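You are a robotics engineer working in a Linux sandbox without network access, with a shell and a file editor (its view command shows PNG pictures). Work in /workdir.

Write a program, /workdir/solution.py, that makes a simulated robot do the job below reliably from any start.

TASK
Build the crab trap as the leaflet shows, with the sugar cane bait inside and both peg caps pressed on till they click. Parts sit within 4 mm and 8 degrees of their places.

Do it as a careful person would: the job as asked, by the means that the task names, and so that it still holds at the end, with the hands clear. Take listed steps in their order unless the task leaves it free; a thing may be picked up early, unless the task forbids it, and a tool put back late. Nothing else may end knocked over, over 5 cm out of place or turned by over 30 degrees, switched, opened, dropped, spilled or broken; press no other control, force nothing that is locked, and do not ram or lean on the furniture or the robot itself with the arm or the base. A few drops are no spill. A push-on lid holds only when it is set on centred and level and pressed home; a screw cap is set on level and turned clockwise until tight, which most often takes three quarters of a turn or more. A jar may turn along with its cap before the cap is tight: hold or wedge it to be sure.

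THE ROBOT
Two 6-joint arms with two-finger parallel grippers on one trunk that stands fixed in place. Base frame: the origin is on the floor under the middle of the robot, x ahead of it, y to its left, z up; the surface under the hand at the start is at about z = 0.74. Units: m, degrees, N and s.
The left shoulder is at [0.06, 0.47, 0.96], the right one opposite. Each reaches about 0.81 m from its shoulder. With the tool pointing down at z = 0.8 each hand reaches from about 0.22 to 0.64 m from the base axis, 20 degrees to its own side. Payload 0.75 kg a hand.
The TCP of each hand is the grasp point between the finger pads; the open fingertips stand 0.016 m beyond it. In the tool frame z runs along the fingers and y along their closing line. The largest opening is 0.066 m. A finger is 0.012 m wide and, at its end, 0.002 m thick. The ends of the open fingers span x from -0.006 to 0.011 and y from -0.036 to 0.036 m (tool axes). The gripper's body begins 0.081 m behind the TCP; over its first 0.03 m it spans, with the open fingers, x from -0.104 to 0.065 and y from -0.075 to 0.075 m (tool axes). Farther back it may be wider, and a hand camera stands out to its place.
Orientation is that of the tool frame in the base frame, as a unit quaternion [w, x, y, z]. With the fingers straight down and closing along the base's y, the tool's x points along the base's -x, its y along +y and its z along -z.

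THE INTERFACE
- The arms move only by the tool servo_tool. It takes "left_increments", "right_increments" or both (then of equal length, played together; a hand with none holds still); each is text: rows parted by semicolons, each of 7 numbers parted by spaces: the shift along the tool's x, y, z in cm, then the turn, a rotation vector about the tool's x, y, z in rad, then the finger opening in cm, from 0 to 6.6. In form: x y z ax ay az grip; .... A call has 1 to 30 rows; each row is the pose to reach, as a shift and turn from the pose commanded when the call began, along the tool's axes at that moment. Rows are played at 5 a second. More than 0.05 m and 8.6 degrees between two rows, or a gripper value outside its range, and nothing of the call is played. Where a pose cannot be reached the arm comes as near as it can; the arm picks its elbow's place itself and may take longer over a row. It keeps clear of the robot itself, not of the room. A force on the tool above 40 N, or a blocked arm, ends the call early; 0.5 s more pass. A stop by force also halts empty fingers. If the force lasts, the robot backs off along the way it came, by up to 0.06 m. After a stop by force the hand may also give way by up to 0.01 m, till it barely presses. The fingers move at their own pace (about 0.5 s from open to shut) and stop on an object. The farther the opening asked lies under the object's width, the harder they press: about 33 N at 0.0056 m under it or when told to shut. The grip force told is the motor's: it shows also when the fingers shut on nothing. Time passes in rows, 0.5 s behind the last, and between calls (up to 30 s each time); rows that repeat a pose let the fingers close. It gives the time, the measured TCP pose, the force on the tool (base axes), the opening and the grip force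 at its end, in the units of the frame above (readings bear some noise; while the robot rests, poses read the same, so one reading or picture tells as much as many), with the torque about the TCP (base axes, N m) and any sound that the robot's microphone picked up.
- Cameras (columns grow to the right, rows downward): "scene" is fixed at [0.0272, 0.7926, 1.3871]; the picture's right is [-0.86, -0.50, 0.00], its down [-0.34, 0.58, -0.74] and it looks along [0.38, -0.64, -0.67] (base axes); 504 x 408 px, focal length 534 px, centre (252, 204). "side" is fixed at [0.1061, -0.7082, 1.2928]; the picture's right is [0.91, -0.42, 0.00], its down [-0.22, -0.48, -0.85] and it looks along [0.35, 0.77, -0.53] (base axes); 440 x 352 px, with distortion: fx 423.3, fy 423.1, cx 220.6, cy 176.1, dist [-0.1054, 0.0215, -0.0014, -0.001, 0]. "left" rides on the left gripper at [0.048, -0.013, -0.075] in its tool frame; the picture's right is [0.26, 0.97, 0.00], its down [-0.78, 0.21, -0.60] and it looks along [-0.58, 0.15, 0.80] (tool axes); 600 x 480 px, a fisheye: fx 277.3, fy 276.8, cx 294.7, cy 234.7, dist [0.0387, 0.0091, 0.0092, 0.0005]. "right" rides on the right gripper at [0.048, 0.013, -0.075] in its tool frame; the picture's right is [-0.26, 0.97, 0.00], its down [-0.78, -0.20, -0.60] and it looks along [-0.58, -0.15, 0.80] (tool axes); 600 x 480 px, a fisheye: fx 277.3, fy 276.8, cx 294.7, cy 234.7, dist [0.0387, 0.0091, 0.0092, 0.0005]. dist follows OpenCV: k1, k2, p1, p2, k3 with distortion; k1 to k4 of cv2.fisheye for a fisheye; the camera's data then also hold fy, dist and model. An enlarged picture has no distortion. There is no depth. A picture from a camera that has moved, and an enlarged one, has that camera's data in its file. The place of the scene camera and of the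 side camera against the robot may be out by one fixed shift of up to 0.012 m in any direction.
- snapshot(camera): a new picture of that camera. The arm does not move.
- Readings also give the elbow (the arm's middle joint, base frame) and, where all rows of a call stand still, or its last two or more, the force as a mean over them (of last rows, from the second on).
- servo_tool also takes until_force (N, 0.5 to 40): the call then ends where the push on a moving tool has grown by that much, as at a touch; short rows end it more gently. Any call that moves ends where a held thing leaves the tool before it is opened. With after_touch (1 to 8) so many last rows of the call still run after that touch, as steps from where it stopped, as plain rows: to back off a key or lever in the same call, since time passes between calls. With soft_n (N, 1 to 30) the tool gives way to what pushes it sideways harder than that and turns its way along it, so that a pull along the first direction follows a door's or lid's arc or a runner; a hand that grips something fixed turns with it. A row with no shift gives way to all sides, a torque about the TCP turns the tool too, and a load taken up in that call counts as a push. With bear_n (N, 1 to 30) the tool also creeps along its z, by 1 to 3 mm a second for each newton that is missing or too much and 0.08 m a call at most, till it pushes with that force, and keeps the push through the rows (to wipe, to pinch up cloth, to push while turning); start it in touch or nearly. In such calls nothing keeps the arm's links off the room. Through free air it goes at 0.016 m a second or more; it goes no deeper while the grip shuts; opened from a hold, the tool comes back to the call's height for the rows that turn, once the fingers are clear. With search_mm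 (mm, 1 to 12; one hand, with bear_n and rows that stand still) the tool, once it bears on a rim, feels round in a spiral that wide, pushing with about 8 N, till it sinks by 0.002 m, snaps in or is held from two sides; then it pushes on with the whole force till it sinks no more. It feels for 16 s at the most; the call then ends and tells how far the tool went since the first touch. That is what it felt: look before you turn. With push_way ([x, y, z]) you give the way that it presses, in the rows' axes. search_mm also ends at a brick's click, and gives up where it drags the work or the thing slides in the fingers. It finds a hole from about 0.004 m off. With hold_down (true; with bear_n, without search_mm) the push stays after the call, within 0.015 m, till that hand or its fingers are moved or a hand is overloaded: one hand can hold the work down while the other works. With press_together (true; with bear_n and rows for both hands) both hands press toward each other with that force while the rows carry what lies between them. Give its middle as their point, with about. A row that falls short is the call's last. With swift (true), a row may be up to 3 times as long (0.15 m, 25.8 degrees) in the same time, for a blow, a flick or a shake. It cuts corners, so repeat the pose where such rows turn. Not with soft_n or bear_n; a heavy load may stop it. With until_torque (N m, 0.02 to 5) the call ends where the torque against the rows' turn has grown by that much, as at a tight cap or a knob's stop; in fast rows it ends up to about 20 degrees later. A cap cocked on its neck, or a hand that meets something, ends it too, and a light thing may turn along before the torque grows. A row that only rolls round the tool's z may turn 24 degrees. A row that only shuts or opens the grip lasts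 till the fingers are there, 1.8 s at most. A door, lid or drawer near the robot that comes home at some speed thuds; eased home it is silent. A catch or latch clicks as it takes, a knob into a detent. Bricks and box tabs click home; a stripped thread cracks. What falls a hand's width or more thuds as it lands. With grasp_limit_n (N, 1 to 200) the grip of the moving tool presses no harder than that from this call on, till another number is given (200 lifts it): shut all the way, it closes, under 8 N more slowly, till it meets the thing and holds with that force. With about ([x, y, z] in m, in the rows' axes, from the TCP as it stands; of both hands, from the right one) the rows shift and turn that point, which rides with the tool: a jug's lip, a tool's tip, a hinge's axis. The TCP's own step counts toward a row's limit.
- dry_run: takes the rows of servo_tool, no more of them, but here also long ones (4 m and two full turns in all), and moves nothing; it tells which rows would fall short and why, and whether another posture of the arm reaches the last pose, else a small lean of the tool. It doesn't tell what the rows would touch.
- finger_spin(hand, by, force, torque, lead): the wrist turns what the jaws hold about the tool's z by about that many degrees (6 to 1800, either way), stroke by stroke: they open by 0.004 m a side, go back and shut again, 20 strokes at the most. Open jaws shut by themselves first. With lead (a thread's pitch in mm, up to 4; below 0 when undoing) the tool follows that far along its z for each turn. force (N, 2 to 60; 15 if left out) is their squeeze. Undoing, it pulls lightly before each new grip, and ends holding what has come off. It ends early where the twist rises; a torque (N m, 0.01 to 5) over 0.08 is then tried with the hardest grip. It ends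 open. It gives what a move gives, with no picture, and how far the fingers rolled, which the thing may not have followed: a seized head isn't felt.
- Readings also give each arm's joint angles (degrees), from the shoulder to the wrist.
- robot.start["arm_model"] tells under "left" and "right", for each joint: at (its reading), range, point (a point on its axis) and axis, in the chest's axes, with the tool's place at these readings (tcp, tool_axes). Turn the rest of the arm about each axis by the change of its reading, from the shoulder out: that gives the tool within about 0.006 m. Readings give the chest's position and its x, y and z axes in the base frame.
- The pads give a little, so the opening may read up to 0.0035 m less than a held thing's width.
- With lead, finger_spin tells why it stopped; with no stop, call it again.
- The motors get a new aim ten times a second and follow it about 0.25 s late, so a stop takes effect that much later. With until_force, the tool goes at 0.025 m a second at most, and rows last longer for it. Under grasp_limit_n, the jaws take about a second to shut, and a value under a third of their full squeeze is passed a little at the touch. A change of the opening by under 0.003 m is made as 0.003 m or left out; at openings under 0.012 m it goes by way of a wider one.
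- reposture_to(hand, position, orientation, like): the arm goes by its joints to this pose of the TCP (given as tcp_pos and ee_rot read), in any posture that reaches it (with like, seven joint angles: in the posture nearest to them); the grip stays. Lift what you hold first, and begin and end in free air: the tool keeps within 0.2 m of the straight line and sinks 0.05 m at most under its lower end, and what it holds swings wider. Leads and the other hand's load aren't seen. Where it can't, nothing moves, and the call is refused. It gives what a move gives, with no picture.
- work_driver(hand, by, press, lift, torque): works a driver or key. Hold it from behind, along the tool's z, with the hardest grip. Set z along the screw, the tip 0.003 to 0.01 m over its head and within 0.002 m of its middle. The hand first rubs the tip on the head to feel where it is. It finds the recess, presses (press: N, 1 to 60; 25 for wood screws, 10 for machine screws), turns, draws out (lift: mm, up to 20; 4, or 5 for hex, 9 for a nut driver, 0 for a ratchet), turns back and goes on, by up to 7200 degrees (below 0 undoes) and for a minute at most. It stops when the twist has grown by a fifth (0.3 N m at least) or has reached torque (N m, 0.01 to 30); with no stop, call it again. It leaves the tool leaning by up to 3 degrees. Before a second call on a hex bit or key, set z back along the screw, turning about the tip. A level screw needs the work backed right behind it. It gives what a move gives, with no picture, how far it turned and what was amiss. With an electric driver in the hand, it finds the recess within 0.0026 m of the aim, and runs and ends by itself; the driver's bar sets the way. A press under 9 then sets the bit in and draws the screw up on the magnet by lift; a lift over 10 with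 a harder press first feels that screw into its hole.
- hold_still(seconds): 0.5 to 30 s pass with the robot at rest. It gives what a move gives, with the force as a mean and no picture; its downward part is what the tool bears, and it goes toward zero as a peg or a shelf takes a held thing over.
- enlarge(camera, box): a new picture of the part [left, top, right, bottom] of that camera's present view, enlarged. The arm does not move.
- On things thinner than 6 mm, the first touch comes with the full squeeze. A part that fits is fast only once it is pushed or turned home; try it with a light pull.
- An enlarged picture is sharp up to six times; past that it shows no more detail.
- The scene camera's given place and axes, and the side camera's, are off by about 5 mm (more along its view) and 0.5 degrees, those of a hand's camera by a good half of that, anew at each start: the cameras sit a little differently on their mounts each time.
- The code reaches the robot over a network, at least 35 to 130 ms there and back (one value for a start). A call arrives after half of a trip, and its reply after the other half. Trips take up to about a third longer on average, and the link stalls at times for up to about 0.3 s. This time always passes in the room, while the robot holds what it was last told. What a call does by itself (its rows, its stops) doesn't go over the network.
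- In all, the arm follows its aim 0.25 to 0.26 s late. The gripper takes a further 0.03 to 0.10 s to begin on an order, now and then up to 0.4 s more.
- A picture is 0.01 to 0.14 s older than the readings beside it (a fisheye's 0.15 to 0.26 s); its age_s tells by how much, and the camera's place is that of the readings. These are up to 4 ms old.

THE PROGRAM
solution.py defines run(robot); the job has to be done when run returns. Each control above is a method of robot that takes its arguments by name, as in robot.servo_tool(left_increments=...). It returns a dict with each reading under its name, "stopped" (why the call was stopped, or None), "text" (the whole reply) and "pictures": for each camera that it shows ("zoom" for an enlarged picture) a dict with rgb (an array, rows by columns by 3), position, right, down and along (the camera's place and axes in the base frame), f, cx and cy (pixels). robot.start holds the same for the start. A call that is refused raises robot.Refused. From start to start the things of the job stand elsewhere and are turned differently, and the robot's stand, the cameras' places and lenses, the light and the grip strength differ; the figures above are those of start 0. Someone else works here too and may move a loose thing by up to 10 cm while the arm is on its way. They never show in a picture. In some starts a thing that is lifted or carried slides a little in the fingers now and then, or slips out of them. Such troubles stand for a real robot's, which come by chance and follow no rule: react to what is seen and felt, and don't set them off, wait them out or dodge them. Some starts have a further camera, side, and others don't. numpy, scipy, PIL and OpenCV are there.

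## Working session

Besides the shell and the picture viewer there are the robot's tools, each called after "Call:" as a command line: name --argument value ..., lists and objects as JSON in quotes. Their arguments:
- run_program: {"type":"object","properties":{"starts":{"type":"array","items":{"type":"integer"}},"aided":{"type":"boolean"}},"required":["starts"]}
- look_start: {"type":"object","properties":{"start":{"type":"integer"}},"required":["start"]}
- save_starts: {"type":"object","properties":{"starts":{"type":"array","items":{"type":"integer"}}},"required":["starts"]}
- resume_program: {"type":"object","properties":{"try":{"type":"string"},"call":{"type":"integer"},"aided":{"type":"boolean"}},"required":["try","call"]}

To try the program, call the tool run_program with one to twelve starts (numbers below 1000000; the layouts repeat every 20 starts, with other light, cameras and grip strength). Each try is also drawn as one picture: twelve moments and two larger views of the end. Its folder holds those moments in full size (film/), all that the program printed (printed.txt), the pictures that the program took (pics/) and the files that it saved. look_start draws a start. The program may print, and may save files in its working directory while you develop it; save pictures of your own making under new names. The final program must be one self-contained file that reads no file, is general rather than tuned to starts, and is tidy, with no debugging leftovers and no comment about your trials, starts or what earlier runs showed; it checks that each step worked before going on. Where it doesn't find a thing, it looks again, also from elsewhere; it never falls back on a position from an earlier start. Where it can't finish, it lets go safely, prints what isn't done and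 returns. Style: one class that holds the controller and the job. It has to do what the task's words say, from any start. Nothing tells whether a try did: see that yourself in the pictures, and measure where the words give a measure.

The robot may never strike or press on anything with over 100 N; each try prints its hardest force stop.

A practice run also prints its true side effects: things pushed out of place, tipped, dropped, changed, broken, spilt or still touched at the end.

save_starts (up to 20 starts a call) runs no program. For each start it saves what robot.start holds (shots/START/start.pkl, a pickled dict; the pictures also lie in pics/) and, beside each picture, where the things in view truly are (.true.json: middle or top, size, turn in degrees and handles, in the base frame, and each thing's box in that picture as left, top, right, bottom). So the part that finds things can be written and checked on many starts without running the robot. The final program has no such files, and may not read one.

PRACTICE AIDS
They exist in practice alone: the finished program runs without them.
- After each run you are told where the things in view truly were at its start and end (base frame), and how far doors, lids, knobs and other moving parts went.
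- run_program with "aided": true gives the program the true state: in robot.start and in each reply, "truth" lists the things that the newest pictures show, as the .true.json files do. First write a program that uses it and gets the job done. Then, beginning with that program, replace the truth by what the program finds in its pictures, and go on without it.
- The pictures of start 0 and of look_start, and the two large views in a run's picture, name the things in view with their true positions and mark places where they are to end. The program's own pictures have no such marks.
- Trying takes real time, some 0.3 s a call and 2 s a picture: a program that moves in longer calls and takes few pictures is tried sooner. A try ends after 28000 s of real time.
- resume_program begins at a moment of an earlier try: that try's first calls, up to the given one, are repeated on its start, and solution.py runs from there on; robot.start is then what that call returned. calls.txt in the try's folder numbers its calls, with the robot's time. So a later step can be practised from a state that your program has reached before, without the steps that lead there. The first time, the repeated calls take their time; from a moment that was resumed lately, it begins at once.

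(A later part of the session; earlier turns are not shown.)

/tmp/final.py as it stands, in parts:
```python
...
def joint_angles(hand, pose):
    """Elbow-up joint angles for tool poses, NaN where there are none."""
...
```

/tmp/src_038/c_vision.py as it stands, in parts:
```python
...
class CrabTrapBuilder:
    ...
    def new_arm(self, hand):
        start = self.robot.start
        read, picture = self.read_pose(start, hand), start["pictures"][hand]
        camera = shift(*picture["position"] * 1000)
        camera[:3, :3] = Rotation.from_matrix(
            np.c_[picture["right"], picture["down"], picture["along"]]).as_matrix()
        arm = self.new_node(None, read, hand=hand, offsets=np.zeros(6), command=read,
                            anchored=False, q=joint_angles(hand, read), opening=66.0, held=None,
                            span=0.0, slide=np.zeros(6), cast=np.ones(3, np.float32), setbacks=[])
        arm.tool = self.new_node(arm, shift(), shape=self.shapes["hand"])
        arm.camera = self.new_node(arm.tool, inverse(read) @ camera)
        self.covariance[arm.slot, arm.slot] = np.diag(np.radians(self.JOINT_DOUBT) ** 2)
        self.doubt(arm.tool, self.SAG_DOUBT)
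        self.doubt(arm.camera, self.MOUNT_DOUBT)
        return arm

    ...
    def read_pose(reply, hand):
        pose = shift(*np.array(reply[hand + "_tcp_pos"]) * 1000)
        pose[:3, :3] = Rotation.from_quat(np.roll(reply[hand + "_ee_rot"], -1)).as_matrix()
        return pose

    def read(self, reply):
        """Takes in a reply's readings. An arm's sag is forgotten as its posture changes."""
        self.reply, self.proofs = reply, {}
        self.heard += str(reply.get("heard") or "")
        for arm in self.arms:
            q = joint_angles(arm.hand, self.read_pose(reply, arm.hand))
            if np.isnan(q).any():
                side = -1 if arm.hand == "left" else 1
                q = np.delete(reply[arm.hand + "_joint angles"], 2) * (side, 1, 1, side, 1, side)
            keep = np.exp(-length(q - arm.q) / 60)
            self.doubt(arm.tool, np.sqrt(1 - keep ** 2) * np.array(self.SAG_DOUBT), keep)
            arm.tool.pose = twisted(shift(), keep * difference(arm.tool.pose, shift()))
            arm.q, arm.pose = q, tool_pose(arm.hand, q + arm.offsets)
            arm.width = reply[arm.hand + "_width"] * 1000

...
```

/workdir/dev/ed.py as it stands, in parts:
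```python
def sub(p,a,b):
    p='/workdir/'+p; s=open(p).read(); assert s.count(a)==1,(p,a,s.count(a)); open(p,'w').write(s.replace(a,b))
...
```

```bash
cd /workdir; cat src/h_hand.py
```

```text
    # ---- Handling ----

    def confirm(self, arm, thing, afresh=False):
        """Looks, and makes sure that a thing stands about as it was thought to."""
        before, view = thing.pose, self.view(arm)
        if not self.study(view, [thing], [thing] * afresh)[0]:
            raise self.setback(arm, f"the {thing.kind} is not where it was", thing)
        if thing.kind in ROUND and self.shows_hole(view, thing):
            thing.pose = thing.pose @ thing.shape.reversed
        change = difference(thing.pose, before)
        if length(change[:3]) > 22 or length(change[3:]) > 0.3:
            raise Trouble(f"the {thing.kind} stands otherwise than it seemed")

    def close_on(self, arm, thing, grip, width, gently=False):
        """Brings the open fingers round a thing and shuts them on it."""
        arm.span, pose = width, self.where(thing) @ grip
        self.make_way(arm)
        self.travel(arm, shift(z=self.headroom(arm, pose, 55)) @ pose, width + APPROACH)
        self.doubt(thing, (2, 2, 0, 0, 0, 1))
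        if self.racked(thing):
            self.covariance[thing.slot, thing.slot] += self.slack(thing) / 9
        self.confirm(arm, thing, afresh=thing.kind not in PLATES)
        self.glide(arm, self.where(thing) @ grip, 10)
        self.confirm(arm, thing)
        self.settle(arm, self.where(thing) @ grip)
        self.grip(arm, 0, 4, grasp_limit_n=8 if gently else 200)
        if not -3.5 < arm.width - width < (9 if gently else 3.5):
            raise self.setback(arm, f"the fingers did not shut on the {thing.kind}", thing)

    @staticmethod
    def holds(arm):
        return arm.held is not None and arm.width > arm.span - 4

    def headroom(self, arm, pose, wanted):
        """How far, up to the wanted height, the tool can rise straight from a pose."""
        lifts = np.linspace(wanted, min(wanted, 10), 10)
        q = joint_angles(arm.hand, np.array([shift(z=lift) @ pose for lift in lifts]))
        return lifts[np.argmax(np.r_[q[:-1, 2] > 22, True])]

    def withdraw(self, arm, height):
        """Lifts the tool straight up."""
        pose = self.where(arm.tool)
        self.glide(arm, shift(z=self.headroom(arm, pose, height)) @ pose, 10, rest=2)

    def take(self, way):
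        """Picks a part up. The pads centre it and square it up; the rest stays as it was seen.

        A hand that leans grips gently until the part is free, so as not to wedge it.
        """
        arm, thing, leans = way.arm, way.thing, not np.allclose(way.grip, way.hold)
        self.close_on(arm, thing, way.grip, way.width, gently=leans)
        found = inverse(way.grip) @ inverse(self.where(thing)) @ self.where(arm.tool)
        twist = difference(inverse(shift(*-PAD) @ found @ shift(*PAD)), shift())
        self.note("took", twist)
        pose = twisted(shift(*PAD), twist * (1, 0, 1, 0, 1, 0)) @ shift(*-PAD) @ inverse(way.hold)
        arm.held, thing.home = thing, thing.pose
        self.attach(thing, arm.tool, pose, (0.7, 0.15, 0.7, 0.4, 0.5, 0.3), PAD)
        self.withdraw(arm, 36)
        if leans:
            self.grip(arm, 3.1, grasp_limit_n=200)

    def relax(self, arm):
        """Takes the load off the tool."""
        arm.slide = np.zeros(6)
        self.follow(arm, [arm.q + arm.offsets])

    def let_go(self, arm):
        self.grip(arm, arm.span + 12)
        arm.held = None

    # ---- Fitting ----

    def target(self, way, gate):
        """The axes of a way's base, shifted by as much as the gate's host is off its own seat."""
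        point, pose = way.seat[:3, 3] + (gate.x, 0, gate.rim), self.where(way.base)
        for host in self.all(gate.host):
            pose = pose @ shift(*(apply(host.pose @ inverse(host.seat), point) - point)[:2])
        return pose

    def offset(self, way, gate):
        """How far the part's point that meets a gate is from its seat, in the base's axes."""
        point = way.seat[:3, 3] + (gate.x, 0, 0)
        placed = inverse(self.target(way, gate)) @ self.where(way.thing)
        return apply(placed @ inverse(way.seat), point) - point

    def aim(self, way, gate, height):
        """The tool's pose that holds the part on its way in, at this height above its seat."""
        detour = DETOURS.get(way.thing.kind) if way.base in self.all("frame") else None
        aside = np.interp(height, *detour) if detour else 0.0
        return self.target(way, gate) @ shift(aside, 0, height) @ way.seat @ inverse(way.thing.pose)

    def swayed(self, way, gate, height, sway):
        """That pose with the part swung aside at the gate, by the wrist alone."""
        tool = self.aim(way, gate, height)
        base = self.target(way, gate) @ shift(*way.seat[:3, 3] + (0, 0, height))
        wrist = apply(tool, (0, 0, -WRIST_TO_TCP))
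        lever, sway = apply(base, (gate.x, 0, 0)) - wrist, base[:3, :2] @ sway
        axis = unit(apply(base, (gate.pivot, 0, 0)) - wrist if gate.pivot
                    else np.cross(lever, sway))
        angle = sway @ sway / (np.cross(axis, lever) @ sway + 1e-9)
        return twisted(shift(*wrist), np.r_[0, 0, 0, axis * angle]) @ shift(*-wrist) @ tool

    def rub(self, way, gate):
        """Lowers the part through a gate, lightly and from side to side, until the hand sinks."""
        height = min(self.offset(way, gate)[2], gate.rim + 3)
        for sway in gate.sways:
            now = self.offset(way, gate)[2]
            if now < gate.rim - 5:
                return
            height = max(height - 1.3, now - 3.5)
            self.follow(way.arm, [self.angles(way.arm, self.swayed(way, gate, height, sway))])
            self.note("rub", way, gate, height - gate.rim, sway)

    def call_helper(self, way):
        """Brings the idle hand's camera to where it sees the held part's gates from the side."""
        arm, helper = way.arm, self.other(way.arm)
        point = np.mean([way.seat[:3, 3] + (gate.x, 0, gate.rim) for gate in way.gates], axis=0)
        point = apply(self.where(way.base), point)
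        x, y, _ = point - SHOULDERS[helper.hand]
        limbs = (self.limbs(arm, arm.q + arm.offsets)
                 + self.limbs(arm, self.angles(arm, self.aim(way, way.gates[-1], 0))))
        for _, pose in self.vantage([helper], point, 280, 45, np.degrees(np.arctan2(y, x)), limbs):
            with contextlib.suppress(Trouble):
                self.travel(helper, pose, 66)
                way.eyes = [helper, arm]

    def observe(self, way, *sought):
        """Looks with each camera that is on a way; a thing is seen if one of them sees it."""
        found = zip(*[self.look(arm, *sought) for arm in way.eyes])
        return [True if True in seen else seen[-1] for seen in found]

    def watch(self, way, touched):
        """Looks at the held part and at what it goes into, which a touch may have shifted."""
        arm, thing, share = way.arm, way.thing, 1.0 if touched else 0.2
        hosts = [host for gate in way.gates for host in self.all(gate.host)]
        frames = [frame for frame in self.all("frame") if frame is way.base]
        if not self.holds(arm):
            raise Trouble(f"the {thing.kind} slipped out of the fingers")
        self.doubt(thing, share * np.array((0.3, 0.05, 0.3, 0.1, 2, 0.1)), pivot=PAD)
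        for frame in frames:
            self.doubt(frame, share * np.array((1, 1, 0, 0, 0, 0.5)))
        for host in hosts:
            self.doubt(host, share * np.full(6, 0.3))
        held, *others = self.observe(way, thing, *frames, *hosts)
        if held is False:
            self.doubt(thing, (8, 0.3, 8, 1, 15, 1), pivot=PAD)
            held, *others = self.observe(way, thing, *frames, *hosts)
        self.note("off", way)
        if frames and others[0] is False and way.tries < 2:
            raise Trouble("the frame is not where it was", way.base)

    def passed(self, way, gate):
        x, y, z = self.offset(way, gate)
        return gate is OPEN_GATE or z < gate.rim - 3 and max(abs(x), abs(y)) < 5

    def lower(self, way, gate, height, pace):
        """Lowers the part along its way in."""
        heights = np.linspace(self.offset(way, gate)[2], height, 12)[1:]
        poses = np.array([self.where(way.arm.tool)] + [self.aim(way, gate, h) for h in heights])
        self.follow(way.arm, self.paced(way.arm, self.angles(way.arm, poses), pace))

    def thread(self, way):
        """Leads the held part through its gates, with a look before and after each."""
        arm, gates, felt, way.eyes = way.arm, way.gates, None, [way.arm]
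        above = self.aim(way, gates[0], gates[0].rim)
        self.travel(arm, shift(z=self.headroom(arm, above, 22)) @ above)
        if way.base:
            self.call_helper(way)
        for _ in range(5 + 4 * len(gates)):
            self.watch(way, felt is not None)
            gate = next((gate for gate in gates if not self.passed(way, gate)), None)
            if gate is None:
                return
            aside, gap = length(self.offset(way, gate)[:2]), self.offset(way, gate)[2] - gate.rim
            ready = gap < 14 and aside < (12 if gap > 2 else 3)
            felt = gate if ready and felt is not gate else None
            if felt and gap > 2:
                self.lower(way, gate, gate.rim + 4, 2)
                self.settle(arm, self.aim(way, gate, gate.rim + 4), 0.8, tries=3)
            if felt:
                self.rub(way, gate)
                continue
            if gap < 6:
                self.withdraw(arm, 7 - gap)
            if aside > 15:
                self.travel(arm, self.aim(way, gate, gate.rim + 12))
            else:
                self.lower(way, gate, gate.rim + 9, 4)
        raise self.setback(arm, f"the {way.thing.kind} does not go in")

    def sink(self, way):
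        """Lowers a threaded part until it is seated or goes no farther."""
        gate, before = way.gates[-1], np.inf
        while 0.8 < (now := self.offset(way, gate)[2]) < before - 1:
            self.lower(way, gate, now - 30 if now > 36 else -1.5, 5)
            before = now

    def centre(self, way):
        """Shifts a seated part to the middle of its play."""
        for _ in range(3):
            if length(self.offset(way, MIDDLE)[:2]) < 0.9:
                return
            goal = self.aim(way, MIDDLE, 0.3)
            self.follow(way.arm, [self.angles(way.arm, goal)])
            self.settle(way.arm, goal, 0.5, tries=2)
            self.watch(way, True)
        self.note("centre", self.offset(way, MIDDLE))

    def press(self, way):
        """Presses a cap ever harder, toward the inside of the frame's foot; tells if it clicked."""
        arm = way.arm
        q, point = arm.q + arm.offsets, self.where(way.thing)[:3, 3]
        push = unit(apply(way.base.pose, way.seat[:3, 3] * (0.9, 0.8, 0)) - point)
        bend = np.degrees(push @ jacobian(arm.hand, q, point)[:3] / 1000 / JOINT_STIFFNESS)
        arm.slide = np.clip(10 * bend, -1, 1)
        for force in range(6, 43, 6):
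            stopped = self.send(arm, [self.commanded(arm, q + force * bend)] * 2)
            self.note("press", way, force, force * bend, arm.q + arm.offsets - q)
            if self.clicked() or stopped:
                break
        self.send(arm, [self.commanded(arm, q)] * 2)
        return self.clicked()

    def clicked(self):
        """Whether a cap has been heard to click, and not to pop off again."""
        return max(self.heard.rfind("snap"), self.heard.rfind("click")) > self.heard.rfind("pop")

    @staticmethod
    def snaps(way):
        return way.thing.kind == "cap" and way.base is not None

    def seat(self, way):
        """Brings the held part home, and makes sure that it is there."""
        gate, self.heard = way.gates[-1], ""
        self.thread(way)
        for attempt in range(3):
            if attempt:
                stuck = self.offset(way, gate)[2] - 1
                self.rub(way, SimpleNamespace(**{**vars(gate), "rim": stuck}))
            self.sink(way)
            if self.snaps(way) and self.press(way):
                return
            self.watch(way, True)
            if not self.snaps(way) and all(self.offset(way, gate)[2] < 3.5 for gate in way.gates):
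                return
        raise self.setback(way.arm, f"the {way.thing.kind} does not go home")

    def release(self, way):
        """Lets a seated part go and lifts the hand clear. A cap is not eased off before that."""
        arm, thing = way.arm, way.thing
        pose = self.where(way.base) @ way.seat
        pose[:2, 3] = self.where(thing)[:2, 3]
        if not self.snaps(way):
            self.relax(arm)
        self.let_go(arm)
        if way.base in self.all("frame"):
            thing.fitted, thing.seat = True, way.seat
            self.attach(thing, way.base, way.seat, (0.7, 0.7, 0.3, 0.3, 0.3, 0.5))
            self.doubt(way.base, (1, 1, 0, 0, 0, 0.5))
        else:
            self.attach(thing, None, pose, (3, 3, 0.05, 0.02, 0.02, 3))
        self.withdraw(arm, 60)

    def carry(self, way):
        """Takes a part and seats it. Where that fails it tries anew, while the grip is good."""
        arm, thing = way.arm, way.thing
        self.take(way)
        if way.base:
            self.lift_out(way)
        for way.tries in range(3):
            try:
                self.seat(way)
                if way.base and thing.kind in CENTRED:
                    self.centre(way)
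                return self.release(way)
            except Trouble as trouble:
                self.note("trouble", trouble)
                if not self.holds(arm):
                    raise
                self.lift_out(way)
                if way.tries == 2 or length(difference(thing.pose @ way.hold, shift())[3:]) > 0.25:
                    raise
                if trouble.lost:
                    self.seek(trouble.lost)
                self.make_way(arm)

    def lift_out(self, way):
        """Draws the held part back through its gates, if it has come that far."""
        x, y, z = self.offset(way, way.gates[0])
        if np.hypot(x, y) < 40:
            self.withdraw(way.arm, max(10, way.gates[0].rim + 15 - z))

    def set_aside(self, thing, **aims):
        """Puts a part on a free spot of the bench."""
        way = self.way_aside(thing, **aims)
        thing.relays += 1
        if way is None:
            raise Trouble(f"there is no free spot for the {thing.kind}")
        self.note("aside", thing.kind, way.arm.hand, way.seat[:2, 3], way.cost)
        self.carry(way)
        self.confirm(way.arm, thing, afresh=True)

    def put_back(self, arm):
        """Returns the part in a hand to where it was taken from."""
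        thing = arm.held
        gate = HOME_GATES.get(thing.kind, OPEN_GATE)
        base = None if gate is OPEN_GATE else self.stand(thing)
        way = SimpleNamespace(arm=arm, thing=thing, base=base, gates=[gate], tries=0,
                              seat=inverse(self.where(base)) @ thing.home)
        self.make_way(arm)
        try:
            self.seat(way)
        except Trouble:
            if not self.holds(arm) or length(self.offset(way, gate)) > gate.rim + 12:
                raise
        self.release(way)

    # ---- The job ----

    def prepare(self, steps):
        """Gives a way to fit the next part, once the frame and the part stand right for it."""
        for thing in self.loose(steps[0]):
            if thing.misses > 2:
                self.seek(thing)
        way = self.best_way(steps[0])
        if way is None or way.cost > 20 or len(steps) == len(STEPS) - 1 and not self.slid:
            self.slid = True
            self.slide_frame(steps)
            way = self.best_way(steps[0])
        while way and way.relay:
            self.set_aside(way.thing, wanted=([way.arm], way.grip))
            way = self.best_way(steps[0])
        if way is None:
            raise Trouble(f"the {steps[0]} is out of reach", self.loose(steps[0])[0])
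        return way

    def fit_part(self, way):
        """Fits a part, and checks that it has stayed in its seat."""
        thing = way.thing
        self.note("way", way)
        self.carry(way)
        seen = self.observe(way, way.base, thing)[1]
        self.note("placed", way, seen)
        if not (seen and self.in_seat(thing)):
            seen = self.inspect(thing) or seen
        if seen is False or not self.in_seat(thing) or self.snaps(way) and not self.clicked():
            thing.fitted = False
            self.attach(thing, None, self.where(thing), (2, 2, 2, 2, 2, 2))
            raise Trouble(f"the {thing.kind} has not stayed in its seat", None if seen else thing)

    @staticmethod
    def in_seat(part):
        """Whether a fitted part is thought to be at its place, with no end of it raised."""
        middle = part.shape.middle
        points = middle + np.outer((0, -0.5, 0.5), part.shape.size * (1, 0, 0))
        errors = apply(part.pose, points) - apply(part.seat, points)
        return length(errors[0]) < 4 and errors[:, 2].max() < 5

    def inspect(self, part):
        """Looks at a fitted part from several sides, until it shows in its seat; tells if seen."""
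        seen = False
        for tilt, spin in ((35, 45), (35, -45), (10, 0)):
            for view in self.lookout(apply(self.where(part), part.shape.middle), 260, tilt, spin):
                self.doubt(part, (0.7, 0.7, 0.7, 0.5, 0.5, 0.5))
                seen = self.study(view, [part.parent, part])[1] or seen
            if seen and self.in_seat(part):
                break
        return seen

    def free_hands(self):
        """Puts back what the hands hold and lifts them clear; gives a part that has fallen."""
        fallen = None
        for arm in self.arms:
            if self.holds(arm):
                self.put_back(arm)
                continue
            if arm.held:
                fallen, arm.held = arm.held, None
                below = level(self.where(fallen), TABLE)
                self.attach(fallen, None, below, (9, 9, 0.05, 0.02, 0.02, 9))
            if self.where(arm.tool)[2, 3] < TABLE + 200:
                self.grip(arm, max(arm.opening, arm.width + 12))
                self.withdraw(arm, 45)
        return fallen

    def steps_left(self):
        fitted = [thing.kind for thing in self.things if thing.fitted]
        return [kind for i, kind in enumerate(STEPS) if STEPS[:i].count(kind) >= fitted.count(kind)]

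    def do_step(self):
        """Does the next step, trying anew after each trouble."""
        steps, lost = self.steps_left(), None
        for attempt in range(8):
            try:
                if attempt:
                    lost = self.free_hands() or lost
                if lost:
                    self.seek(lost)
                lost = None
                if steps == self.steps_left():
                    self.fit_part(self.prepare(steps))
                return
            except Trouble as trouble:
                self.note("trouble", trouble)
                lost = trouble.lost or lost
                if attempt == 7:
                    raise

    def check_trap(self):
        """Looks at the finished trap from two sides; gives the parts that have left their seats."""
        frame, *parts = self.trap()
        for part in parts:
            self.doubt(part, (0.5, 0.5, 0.5, 0.3, 0.3, 0.3))
        for spin in (50, -50):
            for view in self.lookout(apply(frame.pose, (0, 0, 100)), 330, 40, spin):
                self.study(view, [frame, *parts])
        self.note("final", parts)
        return [part.kind for part in parts if not self.in_seat(part)]

    def build(self):
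        """Does the whole job, or as much of it as can be done."""
        try:
            self.survey()
            while self.steps_left():
                self.do_step()
            amiss = self.check_trap()
            print(f"Not in place: {', '.join(amiss)}." if amiss else "The crab trap is built.")
        except (Trouble, self.robot.Refused) as trouble:
            print(f"Stopped, because {trouble}. Not fitted: {', '.join(self.steps_left())}.")
            with contextlib.suppress(Trouble, self.robot.Refused):
                self.free_hands()
        with contextlib.suppress(Trouble, self.robot.Refused):
            self.make_way(None)
```

```bash
cd /workdir; cat src/d_find.py
```

```text
    # ---- Finding ----

    def heights(self, things):
        """A map of the bench in the tray's axes: how high a part would stand at each place.

        Where there is no standing, off the bench or on another part, it is very high.
        """
        tray, corner = self.all("tray")[0].pose, BENCH[::2]
        heights = np.zeros((np.diff(BENCH)[::-2] / MAP_CELL).astype(int), np.float32)
        blocks = [(tray, box, 999) for box in NEIGHBOURS] + [(shift(), PLATFORM.boxes[0], 999)]
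        blocks += [(self.where(thing), box, box[5] if thing.kind in STANDS else 999)
                   for thing in things for box in thing.shape.bounds]
        for pose, box, height in sorted(blocks, key=lambda block: block[2]):
            cells = (apply(inverse(tray) @ pose, corners(box))[:, :2] - corner) / MAP_CELL
            cv2.fillConvexPoly(heights, cv2.convexHull(np.round(cells).astype(np.int32)), height)
        heights[[0, -1]] = heights[:, [0, -1]] = 999
        return heights

    def on_map(self, values, points):
        """A map's values under these points."""
        local = apply(inverse(self.all("tray")[0].pose), points)
        return pixel_values(values, (local[..., :2] - BENCH[::2]) / MAP_CELL)

    @staticmethod
    def stances(thing):
        """The ways that a thing can stand or lie on a spot."""
        spins = range(0, 360, 5)
        if thing.kind in STANDS:
            spins = range(-120, -59, 5)
        elif thing.kind in SMALL:
            spins = (0,) if thing.kind in ROUND else range(0, 180, 15)
        found = list(turn("z", spins))
        if thing.kind in SMALL:
            found += list(turn("z", range(0, 360, 15)) @ thing.shape.lying)
        return np.array(found)

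    def places(self, view, thing):
        """Poses in which a thing could be, where the picture shows its colour."""
        kind, shape = thing.kind, thing.shape
        if kind in PLATES or kind == "stick":
            slots = itertools.product(range(-80, 81, 4), RACK_SLOTS) if kind in PLATES else [(0, 0)]
            poses = level(self.stand(thing).pose, TABLE) @ [shift(*slot) for slot in slots]
        else:
            step = 4.0 if min(shape.size[:2]) < 30 else 8.0
            spots = np.mgrid[180:700:step, -600:700:step, TABLE:TABLE + 1].reshape(3, -1).T
            pixels = self.pixels(view, spots + (0, 0, 45 if kind == "rack" else 12))
            colours = pixel_values(view.paints, pixels)[:, np.unique(shape.coats)]
            spots, stances = spots[colours.max(1) > 0.5], self.stances(thing)
            poses = np.tile(stances, (len(spots), 1, 1))
            poses[:, :3, 3] += np.repeat(spots, len(stances), axis=0)
        return poses

    def grounded(self, thing, poses):
        """Those poses that are clear of other parts, raised onto the stand under them."""
        if thing.kind == "tray":
            return poses
        reach = np.maximum(thing.shape.size / 2 - 7, 0) * (thing.kind != "stick")
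        foot = thing.shape.middle + np.linspace((-1, 0, 0), (1, 0, 0), 25) * reach
        heights = self.heights(other for other in self.things
                               if other is not thing and not other.parent)
        heights[:int(OVERHANG / MAP_CELL) + 3] = 999
        under = self.on_map(heights, apply(poses, foot)).max(1)
        poses[:, 2, 3] += under
        return poses[under < {"lever": 19, "frame": 1, "roof": 1}.get(thing.kind, 11)]

    def colouring(self, view, shape, poses, count):
        """How well a shape's colours show inside it, and not round it, at each pose.

        Only what stands out from the ground round it counts, as a shade may tint that alike.
        """
        local = (inverse(self.where(view.arm.camera)) @ poses).astype(np.float32)
        inside, outside = (project(view, apply(local, points[:count]))
                           for points in (shape.inner, shape.outer))
        ground = np.median(pixel_values(view.tones, outside), axis=1, keepdims=True)

        def painted(pixels, coats):
            contrast = np.minimum(length(pixel_values(view.tones, pixels) - ground) / 0.3, 1)
            return (pixel_values(view.paints, pixels, coats) * contrast).mean(1)

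        return painted(inside, shape.coats[:count]) - 0.5 * painted(outside, shape.paint)

    def edging(self, view, shape, poses, count):
        """How well a shape's edges show at each pose, give or take a few pixels."""
        local = (inverse(self.where(view.arm.camera)) @ poses).astype(np.float32)
        points, directions = shape.edges[:count, :3], shape.edges[:count, 3:6]
        pixels = project(view, apply(local, points))
        along = project(view, apply(local, points + directions)) - pixels
        return pixel_values(edge_map(view, 2.5), pixels, bins_of(along[..., ::-1] * (-1, 1))).mean(1)

    def likely_places(self, view, thing, within):
        """The few poses that match best, by colour and a large thing's edges, no two alike."""
        shape, poses = thing.shape, self.places(view, thing)
        if within:
            away = apply(poses, shape.middle) - apply(self.where(thing), shape.middle)
            poses = poses[length(away[:, :2]) < within]
        distance = length(poses[:, :3, 3] - self.where(view.arm.camera)[:3, 3])
        poses = self.grounded(thing, poses[distance < 545 + 0.4 * length(shape.size)])
        for count, keep in ((12, 4000), (70, 600)):
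            score = self.colouring(view, shape, poses, count)
            poses, score = poses[score > 0.15], score[score > 0.15]
            if shape.size[1] > 50:
                score += 4 * self.edging(view, shape, poses, 2 * count)
            poses = poses[np.argsort(-score)[:keep]]
        marks = apply(poses, corners(np.c_[-shape.size, shape.size] / 2) + shape.middle)
        left, found = np.ones(len(poses), bool), []
        while left.any() and len(found) < 8:
            found.append(left.argmax())
            left &= length(marks - marks[found[-1]]).max(1) > 10 + 0.06 * length(shape.size)
        return [*poses[found], *poses[~lies(poses)][:2]]

    def whole(self, thing, fit):
        """Whether enough of a thing is in sight to tell how it stands."""
        return fit.shown > (0.55 if len(self.group(thing)) < 3 else 0.25) * len(thing.shape.inner)

    def merit(self, view, thing, fit):
        return fit.edges + 0.3 * self.colouring(view, thing.shape, fit.pose[None], 70)[0]

    def other_stances(self, view, thing, place):
        """Poses that could be mistaken for this one."""
        middle = apply(place, thing.shape.middle)
        if thing.kind in ("frame", "roof", "lever"):
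            return [shift(*middle) @ turn("z", 180) @ shift(*-middle) @ place]
        sight = middle - self.where(view.arm.camera)[:3, 3]
        if thing.kind not in SMALL or length(sight) > 330:
            return []
        poses = self.stances(thing)[::2]
        rise = TABLE + apply(poses, thing.shape.middle)[:, 2] - middle[2]
        poses[:, :3, 3] += (middle + np.outer(rise, sight / sight[2])) * (1, 1, 0) + (0, 0, TABLE)
        return self.grounded(thing, poses)

    def spot(self, view, thing, within=None):
        """The best fit of a thing in the picture, anywhere or near its last place, or None.

        From afar a small part is rather taken to stand than to lie. A fit that is not quite
        good enough is a hint where to look more closely, and counts for more when seen again.
        """
        fits, scope = [], 16 if thing.kind == "tray" else 3

        def weigh(poses, spin_doubt):
            for pose in poses:
                link = self.sensitivity(view.arm.camera, pose[:3, 3])
                prior = link @ self.covariance @ link.T
                prior += self.spread((scope, scope, 0, 0, 0, spin_doubt))
                fit = self.fit(view, self.group(thing), pose, prior)
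                if fit and self.convincing(fit) and self.whole(thing, fit):
                    fit.merit = self.merit(view, thing, fit) - lies(pose) * 2 / fit.count
                    spin = turn("z", np.degrees(difference(fit.pose, pose)[5]))
                    fit.place = shift(*fit.pose[:2, 3]) @ spin @ shift(*-pose[:2, 3]) @ pose
                    fits.append(fit)
            fits.sort(key=lambda fit: -fit.merit)

        weigh(self.likely_places(view, thing, within), 4)
        if not fits:
            return None
        weigh(self.other_stances(view, thing, fits[0].place), 8)
        self.note("spot", view, thing, fits)
        middle = apply(fits[0].place, thing.shape.middle)
        again = any(length(middle - point) < 15 for point in self.inspected)
        margin = fits[0].merit + 0.07 * again - 0.7 - 0.85 / np.sqrt(fits[0].count)
        if margin > 0:
            self.hints.pop(thing.kind, None)
            return fits[0]
        if margin > -0.18 and not within:
            self.hints[thing.kind] = middle
        return None

    def adopt(self, view, thing, found):
        """Forgets where a thing was and takes it to be where it was spotted."""
        spins = turn("z", (0,) if lies(found.place) else ALIKE[thing.kind])
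        if thing.kind == "bait":
            spins = np.vstack([spins, spins @ thing.shape.reversed])
        spin = spins[((found.place @ spins) * thing.pose)[:, :3, :3].sum((1, 2)).argmax()]
        self.attach(thing, None, found.place @ spin, (50, 50, 0.05, 0.02, 0.02, 15))
        thing.misses = 0
        if self.racked(thing):
            self.keep_in_slot(thing)
        link = self.link(view, thing)
        prior = link @ self.covariance @ link.T
        fit = self.fit(view, self.group(thing), thing.pose, prior, found.pose @ spin)
        if fit:
            self.learn(link, fit)

    def review(self, view, thing):
        """Spots a loose thing afresh, and tells whether that gave a better pose for it."""
        link = self.link(view, thing)
        kept = self.fit(view, self.group(thing), thing.pose, link @ self.covariance @ link.T)
        if kept is None or not self.whole(thing, kept):
            return False
        sound = self.convincing(kept)
        found = self.spot(view, thing, 35 if sound else 130)
        if not found or sound and found.merit < self.merit(view, thing, kept) + 0.025:
            return False
        self.note("review", thing.kind, difference(found.place, thing.pose), found.merit)
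        self.jumps += length(apply(found.place - thing.pose, thing.shape.middle)) > 30
        self.adopt(view, thing, found)
        return True

    def shows_hole(self, view, thing):
        """Whether the picture shows a hole in what is taken to be a round part's top."""
        pose, top = self.where(thing), thing.shape.size[2]
        sight = unit(self.where(view.arm.camera)[:3, 3] - apply(pose, (0, 0, top)))
        points = np.vstack([circle(0, 0, radius, top, 12)[0] for radius in (1.2, 7.5)])
        pixels = self.pixels(view, apply(pose, points))
        if sight @ pose[:3, 2] < 0.3 or not pixel_values(view.clear, pixels).all():
            return False
        middle, ring = np.median(pixel_values(view.image, pixels).sum(1).reshape(2, -1), axis=1)
        self.note("hole", middle, ring)
        return middle < 0.55 * ring

    def missing(self):
        """The kinds of the things that are yet to be found."""
        return [kind for i, kind in enumerate(KIT) if KIT[:i].count(kind) >= len(self.all(kind))]

    def rather_rack(self, view, roof):
        """Whether a fit of the roof is rather the rack, which looks like it from above."""
        rack = self.spot(view, Node(kind="rack", shape=self.shapes["stocked rack"]))
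        return (rack and length((rack.place - roof.place)[:2, 3]) < 70
                and rack.merit > roof.merit - 0.1)

    def stock_rack(self, stocked):
        for rack in self.all("rack"):
            rack.shape = self.shapes["stocked rack" if stocked else "rack"]

    def can_seek(self, view, kind):
        """Whether the tray is known, and for a plate the rack well enough to tell its slots."""
        if kind not in PLATES:
            return kind == "tray" or bool(self.all("tray"))
        links = [self.link(view, rack)[:2] for rack in self.all("rack")]
        return any(np.trace(link @ self.covariance @ link.T) < 6 ** 2 for link in links)

    def discover(self, view):
        """Seeks in a picture all that is missing. Boards not yet found count as the rack's."""
        for kind in self.missing():
            self.stock_rack(False)
            if not self.can_seek(view, kind):
                continue
            shape = self.shapes["stocked rack" if kind == "rack" else kind]
            found = self.spot(view, Node(kind=kind, shape=shape))
            if found and not (kind == "roof" and self.rather_rack(view, found)):
                thing = self.new_thing(kind, found.place)
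                thing.shape = shape
                self.adopt(view, thing, found)
        self.stock_rack(not self.all("board"))

    def look(self, arm, *sought):
        """Takes a picture and refines every thing in it; tells of the sought ones what it found."""
        return self.study(self.view(arm), sought)

    def study(self, view, sought=(), afresh=()):
        """Tracks all things, and spots afresh those that are amiss and those asked for."""
        trap, found = self.trap(), {}
        for plate in filter(self.racked, self.things):
            self.keep_in_slot(plate)
        if len(trap) > 1:
            found[trap[0]] = self.track(view, trap, trap[0] in sought)
        for thing in sorted(self.things, key=lambda thing: -length(thing.shape.size)):
            seen = self.track(view, [thing], thing in sought and thing not in found)
            found.setdefault(thing, seen)
        for thing, seen in found.items():
            near = length((self.where(thing) - self.where(view.arm.camera))[:3, 3]) < 400
            amiss = seen is False and (near or thing in sought)
            loose = not thing.parent and thing.kind not in STANDS
            if loose and (amiss or thing in afresh) and self.review(view, thing):
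                found[thing] = True
            thing.misses = 0 if found[thing] else thing.misses + amiss
        self.note("look", view)
        return [found[thing] for thing in sought]

    def vantage(self, arms, point, distance, tilt, spin, limbs=()):
        """The arm and pose to see a point from about this distance and direction, if any."""
        table = np.array(list(itertools.product(
            range(-30, 21, 10), range(-60, 61, 15), (1.2, 1.0, 0.85, 0.7))))
        poses = turn("z", spin + table[:, 1]) @ turn("y", -tilt - table[:, 0]) @ DOWN
        sight = CAMERA + np.outer(distance * table[:, 2], (-0.15, 0, 0.99))
        poses[:, :3, 3] = point - np.einsum("nij,nj->ni", poses[:, :3, :3], sight)
        blind = hidden(PLATFORM, apply(poses, CAMERA), np.array([point[0] - 18, point[1], TABLE]))
        costs = (((table - (0, 0, 1)) / (10, 25, 0.15)) ** 2).sum(1) + 50 * blind + np.array([
            self.strain(arm, poses, 0) + 15 * bool(arm.held) + self.crowding(
                self.room(arm, poses, self.balls(arm), [*self.obstacles(arm.held), *limbs]) - 25)
            for arm in arms])
        which, best = np.unravel_index(costs.argmin(), costs.shape)
        return [(arms[which], poses[best])] if np.isfinite(costs.min()) else []

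    def lookout(self, point, distance, tilt, spin=0):
        """Yields a picture of a point from about this distance and direction, if within reach."""
        for arm, pose in self.vantage(self.arms, point, distance, tilt, spin):
            with contextlib.suppress(Trouble):
                self.make_way(arm)
                self.travel(arm, pose, None if arm.held else 66)
            yield self.view(arm)

    def tour(self, lost=None, sway=25):
        """Pictures of the bench from one place after another, first of where a thing was."""
        self.hints, self.inspected = {}, []
        if lost:
            point = apply(self.where(lost), lost.shape.middle)
            for distance, tilt in ((330, 8), (400, 25)):
                yield from self.lookout((*point[:2], TABLE), distance, tilt)
        for number, (x, y, distance, tilt) in enumerate(LOOKOUTS):
            while self.hints and (lost or number > 2):
                kind, point = self.hints.popitem()
                if sum(length(point - other) < 30 for other in self.inspected) < 2:
                    self.inspected.append(point)
                    yield from self.lookout(point, 220 + 0.6 * length(self.shapes[kind].size),
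                                            *self.random.uniform((0, -40), (20, 40)))
            tray = self.all("tray")[0].pose if self.all("tray") else FIRST_GLANCE
            spin = self.random.uniform(-sway, sway)
            yield from self.lookout(apply(tray, (x, y, 0)), distance, tilt, spin)

    def survey(self):
        """Looks along the bench until every part is found, then closely at the frame.

        What later pictures do not bear out is forgotten. All is, after two tours in vain or
        when things seem to keep jumping, as they do once a picture has been misread.
        """
        for attempt in range(3):
            if attempt:
                self.begin()
            trust, views = {}, itertools.chain(self.tour(sway=15 * attempt), self.tour())
            for number, view in enumerate(views):
                known = list(self.things)
                for thing, seen in zip(known, self.study(view, known, known)):
                    trust[thing] = 1 if seen else trust.get(thing, 0) - (seen is False)
                    if trust[thing] < 0 and thing.kind not in STANDS:
                        self.things.remove(thing)
                self.discover(view)
                self.note("survey", view)
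                if self.jumps > 2 and attempt < 2:
                    break
                if number >= 2 and not self.missing():
                    return self.seek(self.all("frame")[0])
        raise Trouble("the bench shows no " + ", ".join(self.missing()))

    def seek(self, thing):
        """Looks for a thing that was not where it was thought to be."""
        for view in self.tour(thing):
            if self.study(view, [thing], [thing])[0] and thing.kind not in SMALL:
                return
            found = self.spot(view, thing)
            if found:
                return self.adopt(view, thing, found)
        raise Trouble(f"the {thing.kind} is nowhere to be seen", thing)
```

```bash
cd /workdir; cat dev/ed.py; python3 - <<'E'
import sys; sys.path.insert(0,'dev')
from ed import sub
sub('src/c_vision.py','''                            anchored=False, q=joint_angles(hand, read), opening=66.0, held=None,
                            span=0.0, slide=np.zeros(6), cast=np.ones(3, np.float32), setbacks=[])''',
'''                            anchored=False, q=self.read_angles(start, hand), opening=66.0,
                            held=None, span=0.0, slide=np.zeros(6), cast=np.ones(3, np.float32),
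                            setbacks=[])''')
sub('src/c_vision.py','''    def read(self, reply):
''','''    def read_angles(self, reply, hand):
        """The joint angles by the tool's pose, which is read more finely, or else as read."""
        q = joint_angles(hand, self.read_pose(reply, hand))
        side = -1 if hand == "left" else 1
        told = np.delete(reply[hand + "_joint angles"], 2) * (side, 1, 1, side, 1, side)
        return told if np.isnan(q).any() else q

    def read(self, reply):
''')
sub('src/c_vision.py','''            q = joint_angles(arm.hand, self.read_pose(reply, arm.hand))
            if np.isnan(q).any():
                side = -1 if arm.hand == "left" else 1
                q = np.delete(reply[arm.hand + "_joint angles"], 2) * (side, 1, 1, side, 1, side)
''','''            q = self.read_angles(reply, arm.hand)
''')
E
cat dev/m7.py; cat dev/final.py; cat dev/mk.sh
```

```text
def sub(p,a,b):
    p='/workdir/'+p; s=open(p).read(); assert s.count(a)==1,(p,a,s.count(a)); open(p,'w').write(s.replace(a,b))
def cut(p,a,z,b):
    p='/workdir/'+p; s=open(p).read(); assert s.count(a)==1,(p,a,s.count(a)); i=s.index(a); j=s.index(z,i) if z else len(s); open(p,'w').write(s[:i]+b+s[j:])
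def main(b):
    b.build()
"""Writes the clean solution.py: the sources without the development hooks."""
import glob,re,sys,ast
src=''.join(open(f).read() for f in sorted(glob.glob('/workdir/src/[a-y]_*.py')))
src=src.replace('''
    def note(self, *what):
        pass
''','')
src=re.sub(r'^ *self\.note\(.*\)\n','',src,flags=re.M)
src=re.sub(r'\n\n\n+(    # ----)',r'\n\n\1',src)
src=re.sub(r'\n+(class Trouble|def run\()',r'\n\n\n\1',src)
assert 'note' not in src
ast.parse(src)
out=sys.argv[1] if len(sys.argv)>1 else '/workdir/solution.py'
open(out,'w').write(src)
print(len(src.splitlines()),'lines; long:',[i+1 for i,l in enumerate(src.splitlines()) if len(l)>100])
#!/bin/bash
# mk.sh main.py : solution.py = core + harness + main
cd /workdir; cat src/[a-x]_*.py dev/harness.py "$@" > solution.py; python3 -m py_compile solution.py && wc -l solution.py
```

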